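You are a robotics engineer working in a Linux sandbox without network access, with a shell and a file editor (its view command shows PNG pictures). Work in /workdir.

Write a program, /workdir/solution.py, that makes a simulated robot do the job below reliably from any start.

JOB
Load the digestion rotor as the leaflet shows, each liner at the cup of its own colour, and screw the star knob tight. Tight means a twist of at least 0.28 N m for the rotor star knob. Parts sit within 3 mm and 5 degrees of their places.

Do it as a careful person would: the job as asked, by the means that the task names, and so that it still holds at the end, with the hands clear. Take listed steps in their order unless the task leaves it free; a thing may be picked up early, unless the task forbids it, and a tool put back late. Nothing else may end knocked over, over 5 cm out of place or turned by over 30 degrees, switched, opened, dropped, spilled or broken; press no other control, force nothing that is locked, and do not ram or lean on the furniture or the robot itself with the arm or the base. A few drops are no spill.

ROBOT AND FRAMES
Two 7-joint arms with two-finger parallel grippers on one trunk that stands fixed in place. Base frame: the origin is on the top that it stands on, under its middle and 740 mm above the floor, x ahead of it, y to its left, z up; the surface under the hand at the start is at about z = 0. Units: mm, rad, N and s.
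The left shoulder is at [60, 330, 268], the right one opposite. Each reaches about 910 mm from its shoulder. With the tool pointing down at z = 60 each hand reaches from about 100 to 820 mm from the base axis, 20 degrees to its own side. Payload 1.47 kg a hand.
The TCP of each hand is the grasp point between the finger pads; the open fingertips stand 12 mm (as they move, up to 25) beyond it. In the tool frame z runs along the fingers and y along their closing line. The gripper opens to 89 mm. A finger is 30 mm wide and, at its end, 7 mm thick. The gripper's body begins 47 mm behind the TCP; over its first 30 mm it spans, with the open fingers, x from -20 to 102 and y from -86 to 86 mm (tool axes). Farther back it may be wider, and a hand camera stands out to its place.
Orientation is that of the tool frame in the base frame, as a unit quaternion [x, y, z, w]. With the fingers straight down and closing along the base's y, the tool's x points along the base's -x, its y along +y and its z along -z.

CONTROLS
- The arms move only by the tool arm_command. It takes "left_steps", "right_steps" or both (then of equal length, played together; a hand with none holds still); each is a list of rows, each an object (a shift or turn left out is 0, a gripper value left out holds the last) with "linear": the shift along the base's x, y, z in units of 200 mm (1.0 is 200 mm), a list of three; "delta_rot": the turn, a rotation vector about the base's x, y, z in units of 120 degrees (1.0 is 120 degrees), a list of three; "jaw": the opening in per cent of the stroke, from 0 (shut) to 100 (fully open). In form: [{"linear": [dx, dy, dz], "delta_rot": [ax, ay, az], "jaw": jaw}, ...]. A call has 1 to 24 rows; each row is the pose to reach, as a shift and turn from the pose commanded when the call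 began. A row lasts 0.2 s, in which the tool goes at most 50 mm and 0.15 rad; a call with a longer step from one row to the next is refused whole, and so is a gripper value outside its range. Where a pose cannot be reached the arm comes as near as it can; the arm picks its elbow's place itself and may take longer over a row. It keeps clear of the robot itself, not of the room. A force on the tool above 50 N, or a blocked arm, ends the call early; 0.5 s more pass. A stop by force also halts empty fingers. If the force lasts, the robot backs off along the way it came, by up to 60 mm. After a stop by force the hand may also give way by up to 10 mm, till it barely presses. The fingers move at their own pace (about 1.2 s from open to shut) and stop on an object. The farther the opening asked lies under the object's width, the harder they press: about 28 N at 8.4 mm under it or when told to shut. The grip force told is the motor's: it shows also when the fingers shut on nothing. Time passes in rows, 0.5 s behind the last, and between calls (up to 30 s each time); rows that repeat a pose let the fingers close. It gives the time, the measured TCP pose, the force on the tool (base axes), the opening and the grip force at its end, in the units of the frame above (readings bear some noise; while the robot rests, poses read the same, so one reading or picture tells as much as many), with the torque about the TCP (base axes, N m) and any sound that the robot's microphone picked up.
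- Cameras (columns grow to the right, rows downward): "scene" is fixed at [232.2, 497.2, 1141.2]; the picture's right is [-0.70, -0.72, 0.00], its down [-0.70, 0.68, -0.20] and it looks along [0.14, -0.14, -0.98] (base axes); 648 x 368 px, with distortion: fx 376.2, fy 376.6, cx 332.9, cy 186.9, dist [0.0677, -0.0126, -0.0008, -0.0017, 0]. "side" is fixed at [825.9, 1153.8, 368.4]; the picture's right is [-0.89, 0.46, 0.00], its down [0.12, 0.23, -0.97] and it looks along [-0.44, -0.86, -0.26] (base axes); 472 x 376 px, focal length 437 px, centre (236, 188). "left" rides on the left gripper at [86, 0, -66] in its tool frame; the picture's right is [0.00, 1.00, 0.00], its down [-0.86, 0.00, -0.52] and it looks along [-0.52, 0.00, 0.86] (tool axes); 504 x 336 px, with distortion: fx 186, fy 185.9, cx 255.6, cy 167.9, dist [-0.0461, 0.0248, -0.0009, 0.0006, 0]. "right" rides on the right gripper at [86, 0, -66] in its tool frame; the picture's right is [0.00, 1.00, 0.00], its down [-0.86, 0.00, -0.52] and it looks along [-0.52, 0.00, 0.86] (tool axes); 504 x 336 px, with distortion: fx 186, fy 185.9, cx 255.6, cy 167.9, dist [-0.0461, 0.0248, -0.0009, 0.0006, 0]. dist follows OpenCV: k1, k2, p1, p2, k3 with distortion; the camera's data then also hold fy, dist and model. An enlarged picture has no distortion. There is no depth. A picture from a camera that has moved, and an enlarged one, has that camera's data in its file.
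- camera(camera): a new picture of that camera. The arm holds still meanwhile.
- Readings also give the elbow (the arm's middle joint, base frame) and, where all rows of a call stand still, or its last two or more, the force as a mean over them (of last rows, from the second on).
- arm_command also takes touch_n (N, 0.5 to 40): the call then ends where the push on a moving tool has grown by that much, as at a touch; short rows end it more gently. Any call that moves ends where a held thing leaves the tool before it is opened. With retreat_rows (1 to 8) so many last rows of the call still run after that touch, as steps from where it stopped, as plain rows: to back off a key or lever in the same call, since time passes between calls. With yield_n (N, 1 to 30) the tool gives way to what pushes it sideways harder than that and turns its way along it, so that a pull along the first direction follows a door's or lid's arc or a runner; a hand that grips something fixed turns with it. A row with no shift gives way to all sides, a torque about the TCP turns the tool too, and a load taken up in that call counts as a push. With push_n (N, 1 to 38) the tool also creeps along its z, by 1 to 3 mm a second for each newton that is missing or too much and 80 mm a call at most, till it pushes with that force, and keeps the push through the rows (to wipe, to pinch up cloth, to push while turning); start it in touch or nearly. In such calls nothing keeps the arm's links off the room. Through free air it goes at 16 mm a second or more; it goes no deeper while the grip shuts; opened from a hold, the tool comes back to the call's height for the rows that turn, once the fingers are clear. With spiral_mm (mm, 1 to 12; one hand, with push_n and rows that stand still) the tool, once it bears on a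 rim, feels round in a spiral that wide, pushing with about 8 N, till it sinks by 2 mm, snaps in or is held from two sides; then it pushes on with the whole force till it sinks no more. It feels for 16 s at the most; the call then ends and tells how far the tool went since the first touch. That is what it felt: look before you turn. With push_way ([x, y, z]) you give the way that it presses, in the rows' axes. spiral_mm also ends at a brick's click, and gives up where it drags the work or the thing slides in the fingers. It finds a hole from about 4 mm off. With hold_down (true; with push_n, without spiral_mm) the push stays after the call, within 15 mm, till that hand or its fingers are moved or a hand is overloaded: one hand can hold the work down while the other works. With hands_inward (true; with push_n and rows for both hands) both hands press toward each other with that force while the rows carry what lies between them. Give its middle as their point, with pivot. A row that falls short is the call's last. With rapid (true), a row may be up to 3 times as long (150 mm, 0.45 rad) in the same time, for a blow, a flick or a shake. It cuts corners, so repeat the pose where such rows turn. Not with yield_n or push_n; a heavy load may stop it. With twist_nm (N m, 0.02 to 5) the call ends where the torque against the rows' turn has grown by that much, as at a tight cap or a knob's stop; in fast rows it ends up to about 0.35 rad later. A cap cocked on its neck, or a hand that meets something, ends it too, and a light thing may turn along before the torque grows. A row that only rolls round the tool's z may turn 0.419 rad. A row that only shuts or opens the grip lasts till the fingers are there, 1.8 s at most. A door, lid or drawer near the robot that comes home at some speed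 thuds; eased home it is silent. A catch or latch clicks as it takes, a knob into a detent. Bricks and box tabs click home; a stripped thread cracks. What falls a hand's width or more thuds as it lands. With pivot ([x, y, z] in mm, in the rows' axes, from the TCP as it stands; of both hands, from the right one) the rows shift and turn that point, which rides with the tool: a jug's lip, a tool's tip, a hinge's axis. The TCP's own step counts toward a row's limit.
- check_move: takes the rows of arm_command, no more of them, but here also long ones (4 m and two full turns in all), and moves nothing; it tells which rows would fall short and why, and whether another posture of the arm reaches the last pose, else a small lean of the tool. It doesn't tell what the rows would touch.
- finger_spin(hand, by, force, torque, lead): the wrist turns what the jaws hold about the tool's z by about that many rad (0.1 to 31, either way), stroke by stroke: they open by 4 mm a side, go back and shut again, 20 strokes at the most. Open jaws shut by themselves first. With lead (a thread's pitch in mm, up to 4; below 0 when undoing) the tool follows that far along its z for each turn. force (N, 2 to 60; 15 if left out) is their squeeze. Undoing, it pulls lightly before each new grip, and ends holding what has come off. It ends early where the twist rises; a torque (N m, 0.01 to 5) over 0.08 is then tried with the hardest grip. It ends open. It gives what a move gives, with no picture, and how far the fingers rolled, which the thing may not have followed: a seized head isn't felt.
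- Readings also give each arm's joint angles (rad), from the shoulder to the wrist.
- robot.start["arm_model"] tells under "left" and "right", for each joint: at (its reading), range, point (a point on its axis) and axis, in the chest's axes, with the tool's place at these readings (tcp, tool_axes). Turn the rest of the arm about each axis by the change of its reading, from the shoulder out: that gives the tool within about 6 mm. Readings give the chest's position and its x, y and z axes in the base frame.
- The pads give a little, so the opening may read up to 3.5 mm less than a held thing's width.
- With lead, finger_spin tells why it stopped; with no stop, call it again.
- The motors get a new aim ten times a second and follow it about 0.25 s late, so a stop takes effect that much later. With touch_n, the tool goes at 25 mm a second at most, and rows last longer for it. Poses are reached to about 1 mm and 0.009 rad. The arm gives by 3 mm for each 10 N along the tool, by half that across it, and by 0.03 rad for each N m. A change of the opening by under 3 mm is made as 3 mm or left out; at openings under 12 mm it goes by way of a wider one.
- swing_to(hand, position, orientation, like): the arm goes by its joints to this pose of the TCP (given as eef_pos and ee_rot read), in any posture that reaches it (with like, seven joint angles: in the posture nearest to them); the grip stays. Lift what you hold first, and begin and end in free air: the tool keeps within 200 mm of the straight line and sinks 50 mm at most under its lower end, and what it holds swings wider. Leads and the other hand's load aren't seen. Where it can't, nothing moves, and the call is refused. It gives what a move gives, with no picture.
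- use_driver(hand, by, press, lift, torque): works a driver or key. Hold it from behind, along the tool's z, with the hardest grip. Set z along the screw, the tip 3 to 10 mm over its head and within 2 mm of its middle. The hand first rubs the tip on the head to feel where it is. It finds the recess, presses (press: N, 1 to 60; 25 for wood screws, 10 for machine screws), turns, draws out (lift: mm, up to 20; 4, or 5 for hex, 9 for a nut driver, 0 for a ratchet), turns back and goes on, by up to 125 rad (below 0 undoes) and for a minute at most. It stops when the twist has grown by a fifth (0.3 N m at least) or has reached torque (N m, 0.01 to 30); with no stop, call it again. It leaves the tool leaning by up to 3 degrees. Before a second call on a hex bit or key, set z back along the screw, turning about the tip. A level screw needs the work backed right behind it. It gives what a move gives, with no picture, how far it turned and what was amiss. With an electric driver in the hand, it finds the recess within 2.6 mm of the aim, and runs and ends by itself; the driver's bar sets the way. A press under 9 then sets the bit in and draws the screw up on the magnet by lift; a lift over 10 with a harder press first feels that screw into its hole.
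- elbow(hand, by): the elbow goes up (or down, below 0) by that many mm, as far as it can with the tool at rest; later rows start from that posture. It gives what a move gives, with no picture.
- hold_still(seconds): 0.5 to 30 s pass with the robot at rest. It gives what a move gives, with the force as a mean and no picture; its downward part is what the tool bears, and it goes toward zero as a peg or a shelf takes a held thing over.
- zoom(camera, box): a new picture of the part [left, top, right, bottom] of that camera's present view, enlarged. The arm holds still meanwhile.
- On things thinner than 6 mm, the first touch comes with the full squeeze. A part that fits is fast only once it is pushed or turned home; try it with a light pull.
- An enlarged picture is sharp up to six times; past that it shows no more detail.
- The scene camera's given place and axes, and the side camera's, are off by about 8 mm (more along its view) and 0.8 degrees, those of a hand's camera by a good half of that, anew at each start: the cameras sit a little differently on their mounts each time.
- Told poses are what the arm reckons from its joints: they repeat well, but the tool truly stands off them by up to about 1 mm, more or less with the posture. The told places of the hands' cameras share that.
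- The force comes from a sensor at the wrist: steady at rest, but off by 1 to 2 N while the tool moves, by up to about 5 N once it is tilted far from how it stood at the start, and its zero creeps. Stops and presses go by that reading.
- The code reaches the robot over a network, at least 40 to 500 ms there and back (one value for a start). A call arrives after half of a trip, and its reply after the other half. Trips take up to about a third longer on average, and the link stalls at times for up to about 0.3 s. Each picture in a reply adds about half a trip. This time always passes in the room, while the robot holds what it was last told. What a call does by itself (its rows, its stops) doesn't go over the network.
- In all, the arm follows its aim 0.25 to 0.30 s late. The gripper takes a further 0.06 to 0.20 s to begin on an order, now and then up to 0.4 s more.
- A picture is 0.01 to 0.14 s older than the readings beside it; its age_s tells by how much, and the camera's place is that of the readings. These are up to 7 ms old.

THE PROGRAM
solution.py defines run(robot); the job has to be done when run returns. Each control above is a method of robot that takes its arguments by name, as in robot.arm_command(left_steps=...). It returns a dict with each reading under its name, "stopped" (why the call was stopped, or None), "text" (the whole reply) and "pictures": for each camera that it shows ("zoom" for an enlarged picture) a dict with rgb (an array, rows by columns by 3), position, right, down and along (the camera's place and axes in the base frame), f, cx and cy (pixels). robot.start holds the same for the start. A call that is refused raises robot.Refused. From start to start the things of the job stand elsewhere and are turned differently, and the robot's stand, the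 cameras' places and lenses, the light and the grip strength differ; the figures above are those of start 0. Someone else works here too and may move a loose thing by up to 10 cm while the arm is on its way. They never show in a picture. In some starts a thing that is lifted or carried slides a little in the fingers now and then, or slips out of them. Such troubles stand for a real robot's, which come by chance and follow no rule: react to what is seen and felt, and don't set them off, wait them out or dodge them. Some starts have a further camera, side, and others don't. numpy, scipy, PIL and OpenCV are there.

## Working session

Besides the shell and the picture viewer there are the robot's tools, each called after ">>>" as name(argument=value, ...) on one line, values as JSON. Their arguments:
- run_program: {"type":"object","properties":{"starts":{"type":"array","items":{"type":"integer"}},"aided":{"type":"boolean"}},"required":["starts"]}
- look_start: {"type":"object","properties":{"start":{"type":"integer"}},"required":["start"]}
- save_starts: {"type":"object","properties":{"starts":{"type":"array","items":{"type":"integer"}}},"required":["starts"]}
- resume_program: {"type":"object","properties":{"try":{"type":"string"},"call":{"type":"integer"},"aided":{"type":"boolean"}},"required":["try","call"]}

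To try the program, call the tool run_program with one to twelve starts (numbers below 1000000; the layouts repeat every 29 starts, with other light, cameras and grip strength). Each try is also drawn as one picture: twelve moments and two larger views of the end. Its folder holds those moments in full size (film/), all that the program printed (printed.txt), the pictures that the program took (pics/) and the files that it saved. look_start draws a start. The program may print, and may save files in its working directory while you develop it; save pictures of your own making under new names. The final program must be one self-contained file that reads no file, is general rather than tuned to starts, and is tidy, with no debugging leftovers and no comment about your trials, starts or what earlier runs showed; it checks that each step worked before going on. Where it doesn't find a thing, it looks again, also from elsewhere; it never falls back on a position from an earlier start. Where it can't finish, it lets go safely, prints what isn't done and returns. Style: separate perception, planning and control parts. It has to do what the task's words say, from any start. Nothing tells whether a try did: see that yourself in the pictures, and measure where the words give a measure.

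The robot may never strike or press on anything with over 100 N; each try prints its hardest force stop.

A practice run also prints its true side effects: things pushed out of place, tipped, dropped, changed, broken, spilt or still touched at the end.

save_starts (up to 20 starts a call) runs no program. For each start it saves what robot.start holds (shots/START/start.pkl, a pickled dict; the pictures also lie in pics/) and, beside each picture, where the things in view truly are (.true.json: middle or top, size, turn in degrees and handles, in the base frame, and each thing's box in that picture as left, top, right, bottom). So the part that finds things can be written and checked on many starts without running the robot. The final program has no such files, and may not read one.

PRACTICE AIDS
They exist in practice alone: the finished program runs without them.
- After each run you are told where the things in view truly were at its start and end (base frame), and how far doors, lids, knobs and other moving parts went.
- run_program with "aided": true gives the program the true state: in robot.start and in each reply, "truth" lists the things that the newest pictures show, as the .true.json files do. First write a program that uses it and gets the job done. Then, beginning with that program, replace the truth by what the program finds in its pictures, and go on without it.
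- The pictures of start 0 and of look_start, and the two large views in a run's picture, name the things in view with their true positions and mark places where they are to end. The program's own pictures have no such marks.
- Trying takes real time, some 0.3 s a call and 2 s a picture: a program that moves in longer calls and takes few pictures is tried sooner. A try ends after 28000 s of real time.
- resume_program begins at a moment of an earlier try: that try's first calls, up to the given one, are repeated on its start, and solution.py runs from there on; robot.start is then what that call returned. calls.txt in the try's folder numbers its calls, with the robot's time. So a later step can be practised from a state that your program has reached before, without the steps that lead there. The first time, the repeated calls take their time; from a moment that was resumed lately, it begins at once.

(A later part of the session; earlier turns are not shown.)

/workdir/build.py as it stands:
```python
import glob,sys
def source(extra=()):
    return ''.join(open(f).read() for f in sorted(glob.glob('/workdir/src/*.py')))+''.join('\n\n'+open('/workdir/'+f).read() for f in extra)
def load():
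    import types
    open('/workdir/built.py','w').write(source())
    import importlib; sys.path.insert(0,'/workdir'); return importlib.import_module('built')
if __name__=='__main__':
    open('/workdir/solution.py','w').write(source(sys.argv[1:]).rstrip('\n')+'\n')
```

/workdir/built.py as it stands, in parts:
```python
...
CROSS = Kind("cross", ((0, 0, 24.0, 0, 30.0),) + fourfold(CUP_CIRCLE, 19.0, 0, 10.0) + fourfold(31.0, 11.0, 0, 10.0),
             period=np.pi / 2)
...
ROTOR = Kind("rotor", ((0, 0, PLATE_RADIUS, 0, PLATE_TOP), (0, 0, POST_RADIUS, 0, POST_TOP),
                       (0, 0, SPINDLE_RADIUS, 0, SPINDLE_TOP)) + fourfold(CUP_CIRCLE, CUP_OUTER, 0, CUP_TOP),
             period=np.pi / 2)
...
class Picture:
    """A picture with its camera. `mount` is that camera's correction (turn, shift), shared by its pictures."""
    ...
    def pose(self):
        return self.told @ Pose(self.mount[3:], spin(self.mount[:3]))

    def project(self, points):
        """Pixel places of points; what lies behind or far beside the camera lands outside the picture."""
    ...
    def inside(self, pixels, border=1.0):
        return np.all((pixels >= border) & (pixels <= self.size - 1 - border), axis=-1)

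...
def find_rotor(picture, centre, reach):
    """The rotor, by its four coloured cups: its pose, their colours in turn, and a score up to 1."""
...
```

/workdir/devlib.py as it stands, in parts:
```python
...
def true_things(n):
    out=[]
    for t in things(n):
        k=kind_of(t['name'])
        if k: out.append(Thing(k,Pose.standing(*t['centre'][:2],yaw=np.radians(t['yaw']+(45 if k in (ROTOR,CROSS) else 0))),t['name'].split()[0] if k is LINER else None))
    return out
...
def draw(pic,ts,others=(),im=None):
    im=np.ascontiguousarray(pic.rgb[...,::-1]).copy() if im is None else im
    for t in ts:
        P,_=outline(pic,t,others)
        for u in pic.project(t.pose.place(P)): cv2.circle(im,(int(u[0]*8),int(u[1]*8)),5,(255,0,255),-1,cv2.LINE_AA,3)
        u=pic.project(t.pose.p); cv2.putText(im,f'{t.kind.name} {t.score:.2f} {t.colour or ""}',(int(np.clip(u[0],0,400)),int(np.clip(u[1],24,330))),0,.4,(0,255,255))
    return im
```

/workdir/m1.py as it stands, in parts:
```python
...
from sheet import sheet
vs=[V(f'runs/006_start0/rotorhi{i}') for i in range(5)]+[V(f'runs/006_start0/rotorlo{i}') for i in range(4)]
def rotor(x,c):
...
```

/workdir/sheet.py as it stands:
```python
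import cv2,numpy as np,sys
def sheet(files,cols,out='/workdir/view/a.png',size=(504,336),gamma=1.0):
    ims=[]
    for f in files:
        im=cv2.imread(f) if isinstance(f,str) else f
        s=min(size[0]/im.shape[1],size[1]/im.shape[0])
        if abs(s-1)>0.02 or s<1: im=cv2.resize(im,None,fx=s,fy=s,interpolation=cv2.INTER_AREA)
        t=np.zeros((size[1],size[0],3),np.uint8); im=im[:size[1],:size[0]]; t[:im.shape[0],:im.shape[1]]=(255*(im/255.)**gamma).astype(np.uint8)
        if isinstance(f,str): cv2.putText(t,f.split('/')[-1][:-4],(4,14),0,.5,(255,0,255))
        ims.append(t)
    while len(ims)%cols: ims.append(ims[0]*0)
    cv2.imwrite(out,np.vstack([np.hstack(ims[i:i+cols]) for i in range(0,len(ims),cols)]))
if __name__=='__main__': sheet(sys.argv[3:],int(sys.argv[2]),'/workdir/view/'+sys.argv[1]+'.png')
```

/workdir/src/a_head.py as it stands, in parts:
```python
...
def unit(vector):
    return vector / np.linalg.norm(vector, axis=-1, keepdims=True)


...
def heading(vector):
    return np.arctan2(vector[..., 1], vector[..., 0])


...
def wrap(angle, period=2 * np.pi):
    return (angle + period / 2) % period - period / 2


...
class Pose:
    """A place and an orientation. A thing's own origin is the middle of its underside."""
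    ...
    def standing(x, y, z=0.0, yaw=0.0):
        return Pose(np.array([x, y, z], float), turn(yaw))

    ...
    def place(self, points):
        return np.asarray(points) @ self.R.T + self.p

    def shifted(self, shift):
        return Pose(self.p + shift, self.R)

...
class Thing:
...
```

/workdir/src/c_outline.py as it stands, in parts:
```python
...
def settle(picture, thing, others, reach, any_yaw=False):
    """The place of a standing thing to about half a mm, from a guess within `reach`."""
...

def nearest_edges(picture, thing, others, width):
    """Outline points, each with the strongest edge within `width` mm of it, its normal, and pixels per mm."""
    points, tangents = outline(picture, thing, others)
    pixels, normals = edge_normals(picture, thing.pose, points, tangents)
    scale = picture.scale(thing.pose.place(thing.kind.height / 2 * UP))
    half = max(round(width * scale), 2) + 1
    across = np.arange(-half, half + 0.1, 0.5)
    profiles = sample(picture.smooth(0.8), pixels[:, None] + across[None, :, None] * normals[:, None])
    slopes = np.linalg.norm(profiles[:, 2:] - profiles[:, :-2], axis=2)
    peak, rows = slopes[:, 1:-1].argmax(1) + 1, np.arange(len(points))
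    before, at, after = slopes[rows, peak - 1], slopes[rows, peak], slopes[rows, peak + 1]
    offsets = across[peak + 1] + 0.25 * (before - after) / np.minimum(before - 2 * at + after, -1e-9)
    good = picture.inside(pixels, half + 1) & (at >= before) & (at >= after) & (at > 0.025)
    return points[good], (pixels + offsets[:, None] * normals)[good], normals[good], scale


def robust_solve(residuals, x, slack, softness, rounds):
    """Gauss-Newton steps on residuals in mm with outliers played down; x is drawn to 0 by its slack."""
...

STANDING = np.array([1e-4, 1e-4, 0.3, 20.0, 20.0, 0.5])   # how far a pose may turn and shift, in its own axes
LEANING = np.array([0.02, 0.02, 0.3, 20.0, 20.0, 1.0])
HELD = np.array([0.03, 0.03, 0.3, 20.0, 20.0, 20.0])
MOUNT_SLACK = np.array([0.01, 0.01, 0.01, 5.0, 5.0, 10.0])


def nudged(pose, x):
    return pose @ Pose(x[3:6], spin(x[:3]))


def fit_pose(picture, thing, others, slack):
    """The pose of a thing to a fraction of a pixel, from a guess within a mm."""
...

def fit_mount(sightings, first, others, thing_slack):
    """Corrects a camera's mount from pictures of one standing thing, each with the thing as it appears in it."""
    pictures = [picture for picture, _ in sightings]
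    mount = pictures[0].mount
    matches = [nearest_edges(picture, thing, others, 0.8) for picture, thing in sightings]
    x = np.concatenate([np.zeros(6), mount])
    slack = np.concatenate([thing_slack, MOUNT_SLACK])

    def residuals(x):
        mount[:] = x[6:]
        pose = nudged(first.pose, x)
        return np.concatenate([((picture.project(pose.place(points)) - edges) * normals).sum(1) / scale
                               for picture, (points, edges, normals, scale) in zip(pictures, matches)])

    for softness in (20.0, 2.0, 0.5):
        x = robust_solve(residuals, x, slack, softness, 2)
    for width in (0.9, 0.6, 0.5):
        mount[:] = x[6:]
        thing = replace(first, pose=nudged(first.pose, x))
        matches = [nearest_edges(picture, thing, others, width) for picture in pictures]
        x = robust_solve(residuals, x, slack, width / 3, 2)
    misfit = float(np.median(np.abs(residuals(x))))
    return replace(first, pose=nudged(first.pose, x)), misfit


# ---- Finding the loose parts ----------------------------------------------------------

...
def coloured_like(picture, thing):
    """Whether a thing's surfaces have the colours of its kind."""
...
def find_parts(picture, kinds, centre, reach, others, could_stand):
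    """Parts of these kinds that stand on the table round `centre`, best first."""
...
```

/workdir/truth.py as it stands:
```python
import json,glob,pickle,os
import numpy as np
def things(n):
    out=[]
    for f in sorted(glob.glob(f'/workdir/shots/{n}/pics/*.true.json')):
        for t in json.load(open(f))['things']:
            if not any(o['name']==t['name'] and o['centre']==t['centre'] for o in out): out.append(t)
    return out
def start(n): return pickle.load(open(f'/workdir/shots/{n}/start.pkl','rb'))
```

```bash
cd /workdir && wc -l src/*.py
cat > t_cal.py <<'EOF'
from devlib import *
import time,itertools
def load(name,mount):
    p,r,t=pickle.load(open(name+'.pkl','rb')); return Picture(p,mount),r
T=true_things(0); rot=[t for t in T if t.kind is ROTOR][0]
hi=[f'runs/006_start0/rotorhi{i}' for i in range(5)]; lo=[f'runs/006_start0/rotorlo{i}' for i in range(4)]
for nm in hi+lo:
    p,r=load(nm,None); print(nm[-8:],p.pose.p,np.degrees(heading(-p.pose.R[:,1])).round(),p.focal,np.array(r['left_eef_pos']))
for names in (hi+lo,hi[:4],lo,[hi[0],lo[1],hi[2],lo[3]],[lo[0],hi[1],lo[2],hi[3]],[hi[0],lo[1],hi[2]]):
    t0=time.time(); mount=np.zeros(6); S=[]
    for nm in names:
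        p,_=load(nm,mount); pose,cols,sc=find_rotor(p,rot.pose.p+[15,-10,0],60)
        th=settle(p,Thing(ROTOR,pose),[],4.5); th=fit_pose(p,th,[],np.array([.03,.03,.3,20,20,20]))
        S.append((p,th))
    y0=S[0][1].pose.yaw
    S=[(p,replace(t,pose=t.pose@Pose.standing(0,0,yaw=round(wrap(y0-t.pose.yaw)/(np.pi/2))*np.pi/2))) for p,t in S]
    first=Thing(ROTOR,Pose.standing(*S[0][1].pose.p[:2],yaw=y0))
    print([round(t.score,2) for _,t in S],[t.pose.p.round(1).tolist() for _,t in S][:4],cols)
    th,mis=fit_mount(S,first,[],np.array([1e-4,1e-4,.3,20,20,1e-3]))
    print('   mount',mount[:3]*1e3,mount[3:],'rotor',th.pose.p,np.degrees(th.pose.yaw).round(2),'misfit %.3f'%mis,'%.1fs'%(time.time()-t0))
EOF
python3 - <<'EOF'
p='/workdir/src/c_outline.py'; s=open(p).read()
s=s.replace('''def fit_mount(sightings, others, thing_slack):
    """Corrects a camera's mount from pictures of one standing thing, each with the thing as it appears in it."""
    pictures = [picture for picture, _ in sightings]
    mount, first = pictures[0].mount, sightings[0][1]
''','''def fit_mount(sightings, first, others, thing_slack):
    """Corrects a camera's mount from pictures of one standing thing, each with the thing as it appears in it."""
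    pictures = [picture for picture, _ in sightings]
    mount = pictures[0].mount
''')
open(p,'w').write(s)
EOF
python3 t_cal.py
```

```text
  154 src/a_head.py
  211 src/b_perception.py
  265 src/c_outline.py
  301 src/e_planning.py
  931 total
rotorhi0 [337.9 285.  396.7] 109.0 [447.1 447.1] [366.2 203.  330.1]
rotorhi1 [425.6 265.8 396.4] 46.0 [356.1 356.1] [365.7 202.8 330.1]
rotorhi2 [445.8 170.7 396.9] -23.0 [373.1 373.1] [365.7 202.9 330.2]
rotorhi3 [363.9 116.7 397.1] -91.0 [431.5 431.5] [366.  202.7 330.4]
rotorhi4 [288.  165.8 396.3] -154.0 [409.2 409.2] [366.  202.7 329.9]
rotorlo0 [312.1 144.3 327.2] -156.0 [446. 446.] [391.1 178.4 260.4]
rotorlo1 [385.6  91.9 326.7] -93.0 [513.2 513.2] [390.9 177.6 260. ]
rotorlo2 [453.1 238.6 326.7] 44.0 [401.4 401.4] [391.2 178.1 260. ]
rotorlo3 [365.6 260.5 327. ] 107.0 [486.3 486.3] [391.1 177.3 260.1]
[0.7, 0.88, 0.78, 0.78, 0.9, 0.59, 0.55, 0.6, 0.59] [[413.5, 165.0, 3.3], [410.6, 161.8, 10.1], [404.0, 157.2, 2.1], [402.7, 163.8, 6.7]] ['yellow', 'green', 'blue', 'red']
   mount [2.15 0.92 2.47] [-5.08 -3.46 11.74] rotor [406.   163.95   0.  ] 2.36 misfit 0.208 0.7s
[0.7, 0.88, 0.78, 0.78] [[413.5, 165.0, 3.3], [410.6, 161.8, 10.1], [404.0, 157.2, 2.1], [402.7, 163.8, 6.7]] ['yellow', 'green', 'blue', 'red']
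   mount [0.74 0.44 3.67] [-5.03 -4.13 11.75] rotor [405.95 163.98   0.  ] 2.28 misfit 0.248 0.3s
[0.59, 0.55, 0.6, 0.59] [[400.1, 165.6, -0.6], [402.2, 166.7, 1.8], [408.0, 163.0, -0.8], [409.7, 167.6, 0.5]] ['yellow', 'green', 'blue', 'red']
   mount [ 7.98 -4.23 -1.37] [-2.63  2.17  1.87] rotor [405.04 166.15  -0.  ] 2.87 misfit 0.531 0.3s
[0.7, 0.55, 0.78, 0.59] [[413.5, 165.0, 3.3], [402.2, 166.7, 1.8], [404.0, 157.2, 2.1], [409.7, 167.6, 0.5]] ['yellow', 'green', 'blue', 'red']
   mount [ 4.05  1.64 -4.7 ] [-5.15 -2.36  8.77] rotor [406.47 164.23   0.  ] 2.97 misfit 0.372 0.3s
[0.59, 0.88, 0.6, 0.78] [[400.1, 165.6, -0.6], [410.6, 161.8, 10.1], [408.0, 163.0, -0.8], [402.7, 163.8, 6.7]] ['yellow', 'green', 'blue', 'red']
   mount [ 18.95 -18.04  13.99] [ 0.24  3.41 10.75] rotor [404.98 163.14   0.  ] 1.11 misfit 0.548 0.3s
[0.7, 0.55, 0.78] [[413.5, 165.0, 3.3], [402.2, 166.7, 1.8], [404.0, 157.2, 2.1]] ['yellow', 'green', 'blue', 'red']
   mount [ 3.48  1.43 -6.12] [-5.21 -2.29  7.39] rotor [406.62 164.27   0.  ] 2.95 misfit 0.434 0.2s
```

```bash
cd /workdir && python3 - <<'EOF'
p='/workdir/src/c_outline.py'; s=open(p).read()
s=s.replace('''def nearest_edges(''','''def settle_at_any_depth(picture, thing, others, reach, depth):
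    """Like settle, for a camera whose distance from the thing is in doubt by `depth`."""
    ray = unit(thing.pose.p - picture.pose.p)
    return max((settle(picture, replace(thing, pose=thing.pose.shifted(shift * ray)), others, reach)
                for shift in np.arange(-depth, depth + 1, 3.0)), key=lambda thing: thing.score)


def nearest_edges(''')
open(p,'w').write(s)
p='/workdir/t_cal.py'; s=open(p).read()
s=s.replace("th=settle(p,Thing(ROTOR,pose),[],4.5)","th=settle_at_any_depth(p,Thing(ROTOR,pose),[],4.5,24)")
s+='''
mount=np.array([2.15e-3,.92e-3,2.47e-3,-5.08,-3.46,11.74])
ims=[]
for nm in [hi[1],lo[1],'runs/006_start0/spindle0','runs/006_start0/spindle2']:
    p,_=load(nm,mount); t=Thing(ROTOR,Pose.standing(406,163.95,yaw=np.radians(2.36))); ims.append(cv2.resize(draw(p,[t]),None,fx=1.5,fy=1.5))
sheet(ims,2,size=(756,504))
'''
open(p,'w').write(s)
EOF
python3 t_cal.py | tail -12
```

```text
[0.89, 0.91, 0.94, 0.93, 0.9, 0.87, 0.89, 0.87, 0.9] [[409.8, 167.5, 11.8], [410.8, 162.7, 12.0], [406.6, 159.4, 12.8], [401.5, 161.7, 12.7]] ['yellow', 'green', 'blue', 'red']
   mount [1.61 1.44 2.6 ] [-5.27 -3.65 11.81] rotor [406.01 163.95   0.  ] 2.36 misfit 0.195 3.5s
[0.89, 0.91, 0.94, 0.93] [[409.8, 167.5, 11.8], [410.8, 162.7, 12.0], [406.6, 159.4, 12.8], [401.5, 161.7, 12.7]] ['yellow', 'green', 'blue', 'red']
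   mount [0.77 0.75 3.88] [-5.12 -4.2  12.2 ] rotor [405.9  164.03   0.  ] 2.25 misfit 0.228 1.5s
[0.87, 0.89, 0.87, 0.9] [[401.9, 167.2, 12.1], [401.3, 161.7, 12.1], [411.0, 162.3, 11.7], [409.8, 167.7, 12.0]] ['yellow', 'green', 'blue', 'red']
   mount [1.98 0.71 2.11] [-5.06 -3.45 11.75] rotor [406.04 163.91   0.  ] 2.39 misfit 0.151 1.6s
[0.89, 0.89, 0.94, 0.9] [[409.8, 167.5, 11.8], [401.3, 161.7, 12.1], [406.6, 159.4, 12.8], [409.8, 167.7, 12.0]] ['yellow', 'green', 'blue', 'red']
   mount [ 2.93 -0.9   6.53] [-4.87 -3.35 11.95] rotor [405.96 163.86   0.  ] 2.1 misfit 0.185 1.5s
[0.87, 0.91, 0.87, 0.93] [[401.9, 167.2, 12.1], [410.8, 162.7, 12.0], [411.0, 162.3, 11.7], [401.5, 161.7, 12.7]] ['yellow', 'green', 'blue', 'red']
   mount [1.43 2.56 1.67] [-5.56 -3.71 11.78] rotor [406.01 163.98   0.  ] 2.44 misfit 0.191 1.5s
[0.89, 0.89, 0.94] [[409.8, 167.5, 11.8], [401.3, 161.7, 12.1], [406.6, 159.4, 12.8]] ['yellow', 'green', 'blue', 'red']
   mount [ 2.02 -5.45 13.4 ] [-3.97 -3.77 11.77] rotor [405.68 163.52   0.  ] 1.64 misfit 0.190 1.0s
```

View /workdir/view/a.png

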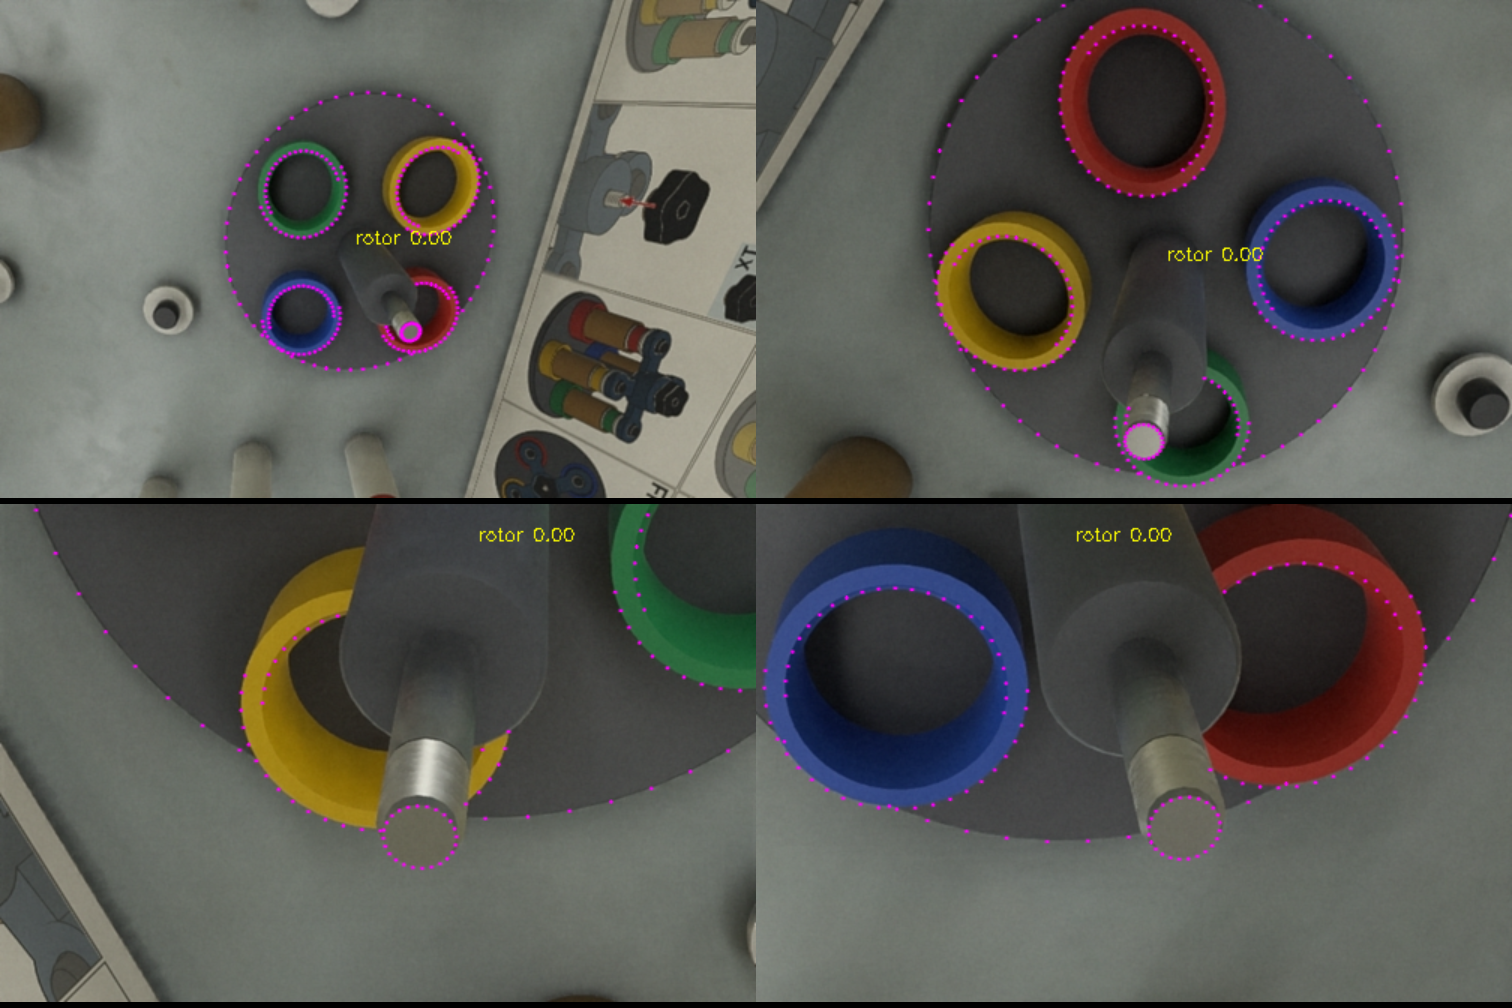

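```bash
cd /workdir && python3 - <<'EOF'
p='/workdir/src/c_outline.py'; s=open(p).read()
a=s.index('def fit_mount('); b=s.index('# ---- Finding the loose parts')
s=s[:a]+'''def fit_mount(sightings, first):
    """Corrects a camera's mount from pictures of one standing thing, each with the thing as it appears in it.

    Returns the thing where it truly stands, and the median misfit of its edges in mm.
    """
    pictures = [picture for picture, _ in sightings]
    mount = pictures[0].mount
    matches = [nearest_edges(picture, thing, [], 0.8) for picture, thing in sightings]
    slack = np.concatenate([ON_TABLE, MOUNT_SLACK, np.full(3 * len(pictures), POSTURE_SLACK)])
    x = np.zeros(len(slack))

    def poses(x):
        mount[:] = x[6:12]
        return [nudged(first.pose, x).shifted(shift) for shift in x[12:].reshape(-1, 3)]

    def residuals(x):
        return np.concatenate([((picture.project(pose.place(points)) - edges) * normals).sum(1) / scale
                               for picture, pose, (points, edges, normals, scale) in zip(pictures, poses(x), matches)])

    for softness in (20.0, 2.0, 0.5):
        x = robust_solve(residuals, x, slack, softness, 2)
    for width in (0.8, 0.5):
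        matches = [nearest_edges(picture, replace(first, pose=pose), [], width) for picture, pose in zip(pictures, poses(x))]
        x = robust_solve(residuals, x, slack, width / 3, 2)
    misfit = float(np.median(np.abs(residuals(x))))
    return replace(first, pose=nudged(first.pose, x)), misfit


'''+s[b:]
s=s.replace('''STANDING = np.array([1e-4, 1e-4, 0.3, 20.0, 20.0, 0.5])   # how far a pose may turn and shift, in its own axes
''','''ON_TABLE = np.array([1e-4, 1e-4, 0.3, 20.0, 20.0, 1e-3])   # how far a pose may turn and shift, in its own axes
STANDING = np.array([1e-4, 1e-4, 0.3, 20.0, 20.0, 0.5])
''').replace('''MOUNT_SLACK = np.array([0.01, 0.01, 0.01, 5.0, 5.0, 10.0])
''','''MOUNT_SLACK = np.array([0.01, 0.01, 0.01, 5.0, 5.0, 10.0])
POSTURE_SLACK = 0.3
''')
open(p,'w').write(s)
p='/workdir/t_cal.py'; s=open(p).read()
s=s.replace("fit_mount(S,first,[],np.array([1e-4,1e-4,.3,20,20,1e-3]))","fit_mount(S,first)")
open(p,'w').write(s)
EOF
python3 t_cal.py | grep mount
cat > t_cross.py <<'EOF'
from devlib import *
ims=[]
for n in (0,2,4,6,8,10,12,14,16,18,20,22):
    s=start(n); T=true_things(n); cr=[t for t in T if t.kind is CROSS][0]
    for c in ('scene','left','right'):
        pic=Picture(s['pictures'][c]); u=pic.project(cr.pose.p)
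        if not pic.inside(u,25): continue
        t=settle(pic,cr,[],24)
        F=find_parts(pic,[CROSS],cr.pose.p,60,[],lambda p:np.ones(len(p),bool))
        print(n,c,'%.2f'%t.score,coloured_like(pic,t),(t.pose.p-cr.pose.p).round(),[(round(f.score,2),(f.pose.p-t.pose.p).round()[:2]) for f in F])
        im=draw(pic,[]); x,y=u.astype(int); im=im[max(y-45,0):y+45,max(x-45,0):x+45]; ims.append(cv2.resize(im,(200,200)))
sheet(ims,7,size=(200,200))
EOF
python3 t_cross.py
```

```text
   mount [0.83 1.19 2.53] [-5.17 -3.92 11.74] rotor [406.   163.94   0.  ] 2.38 misfit 0.177 3.5s
   mount [0.29 1.23 2.94] [-5.2  -4.34 11.94] rotor [406.   164.01   0.  ] 2.34 misfit 0.195 1.5s
   mount [1.91 0.68 2.32] [-5.06 -3.47 11.72] rotor [406.03 163.9    0.  ] 2.38 misfit 0.144 1.6s
   mount [ 1.1  -0.31  5.1 ] [-4.91 -3.93 11.77] rotor [405.99 163.9    0.  ] 2.22 misfit 0.157 1.6s
   mount [0.85 2.29 1.68] [-5.47 -3.89 11.72] rotor [405.99 163.98   0.  ] 2.43 misfit 0.182 1.5s
   mount [ 1.07 -1.72  7.73] [-4.65 -4.03 11.78] rotor [405.88 163.74   0.  ] 2.04 misfit 0.167 1.2s
0 scene 0.70 True [ 0. -3.  0.] [(0.53, array([-5.,  1.])), (0.25, array([ 8., 54.])), (0.24, array([ 45., -18.])), (0.24, array([-28., -51.]))]
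0 left 0.67 True [12.  6.  0.] [(0.29, array([-15.,  51.])), (0.25, array([ 30., -20.])), (0.24, array([-30.,  -1.])), (0.24, array([-42., -46.]))]
0 right 0.75 True [ -6. -10.   0.] [(0.29, array([-12., -22.])), (0.28, array([ 20., -48.])), (0.28, array([-4., 16.]))]
2 scene 0.67 True [12.  1.  0.] [(0.24, array([ 40., -24.])), (0.23, array([ 0., 42.]))]
2 left 0.68 True [1. 0. 0.] [(0.27, array([-36., -40.])), (0.25, array([-15.,  52.])), (0.22, array([ 28., -12.]))]
2 right 0.67 True [ -6. -13.   0.] [(0.24, array([-11.,  31.]))]
4 scene 0.79 True [  4. -10.   0.] [(0.26, array([-14., -10.])), (0.26, array([ 39., -24.])), (0.26, array([ 6., 44.])), (0.2, array([-60.,  10.]))]
4 left 0.79 True [-4.  2.  0.] [(0.33, array([-32., -36.])), (0.28, array([-14.,   8.])), (0.25, array([36., -4.])), (0.22, array([ 4., 60.]))]
4 right 0.79 True [-10.   0.   0.] [(0.26, array([ 2., 36.])), (0.25, array([ -6., -17.])), (0.25, array([ 37., -37.]))]
6 scene 0.71 True [ 19. -10.   0.] [(0.28, array([-40.,  19.])), (0.27, array([  2., -18.]))]
6 left 0.84 True [-0.  0.  0.] [(0.39, array([ 4., -7.])), (0.25, array([ 40., -48.])), (0.24, array([40., 24.])), (0.22, array([-33., -52.])), (0.21, array([-33.,  24.]))]
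8 scene 0.75 True [-14.   0.   0.] [(0.41, array([-4., -8.])), (0.27, array([ 31., -46.])), (0.25, array([36., 32.]))]
8 left 0.73 True [-9. -4.  0.] [(0.28, array([ 10., -48.])), (0.23, array([12., 30.])), (0.2, array([-27., -10.]))]
8 right 0.68 True [-10. -18.   0.] [(0.49, array([5., 0.])), (0.25, array([-25., -40.]))]
10 scene 0.67 True [-14. -17.   0.] [(0.49, array([ 0., -5.])), (0.26, array([-20.,  42.])), (0.26, array([52., 12.]))]
12 scene 0.63 True [ 4. 26.  0.] [(0.27, array([ -8., -12.])), (0.25, array([ 42., -22.])), (0.22, array([-18., -68.]))]
12 left 0.72 True [-3. -4.  0.] [(0.26, array([-33., -40.])), (0.24, array([-19.,   4.])), (0.21, array([-10.,  52.])), (0.2, array([33.,  2.]))]
12 right 0.82 True [-7.  2.  0.] [(0.28, array([ 37., -38.])), (0.27, array([-12., -28.])), (0.24, array([-6., 16.]))]
14 scene 0.75 True [ 4. -8.  0.] [(0.27, array([-38.,  42.])), (0.23, array([44., 32.])), (0.2, array([-42., -33.]))]
16 scene 0.60 True [ 5. 24.  0.] [(0.35, array([-0., -6.])), (0.24, array([-40., -44.])), (0.21, array([ 32., -42.]))]
16 left 0.74 True [-1. -1.  0.] [(0.51, array([-6., -2.])), (0.25, array([ 16., -42.])), (0.23, array([-48.,  32.])), (0.21, array([23., 31.]))]
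18 scene 0.75 True [-2.  6.  0.] [(0.39, array([-4., -8.])), (0.25, array([ 18., -56.])), (0.23, array([-30.,  40.])), (0.22, array([42., 20.]))]
18 left 0.75 True [2. 0. 0.] [(0.7, array([-2.,  0.])), (0.25, array([ 20., -42.])), (0.23, array([36., 26.])), (0.21, array([-32.,  48.])), (0.21, array([-55., -22.]))]
18 right 0.81 True [-4.  6.  0.] [(0.29, array([-40.,  30.])), (0.23, array([36.,  6.]))]
20 scene 0.76 True [ 8. 12.  0.] [(0.28, array([ 54., -18.])), (0.24, array([-48.,  23.])), (0.23, array([-20., -52.]))]
20 left 0.70 True [-8.  2.  0.] [(0.36, array([-12.,  52.])), (0.25, array([-33.,   0.])), (0.23, array([ 24., -13.]))]
20 right 0.68 True [-10.  -8.   0.] [(0.27, array([-14., -22.])), (0.26, array([ 30., -44.])), (0.26, array([-2., 16.]))]
22 scene 0.72 True [4. 4. 0.] [(0.25, array([44., -1.])), (0.24, array([-26.,  36.])), (0.21, array([ -2., -18.])), (0.21, array([-56., -22.])), (0.21, array([ 12., -56.]))]
22 left 0.77 True [4. 6. 0.] [(0.35, array([ -8., -52.])), (0.23, array([-41.,  46.])), (0.22, array([32., 16.]))]
22 right 0.64 True [-2. -7.  0.] [(0.28, array([ 34., -12.])), (0.24, array([-18., -31.]))]
```

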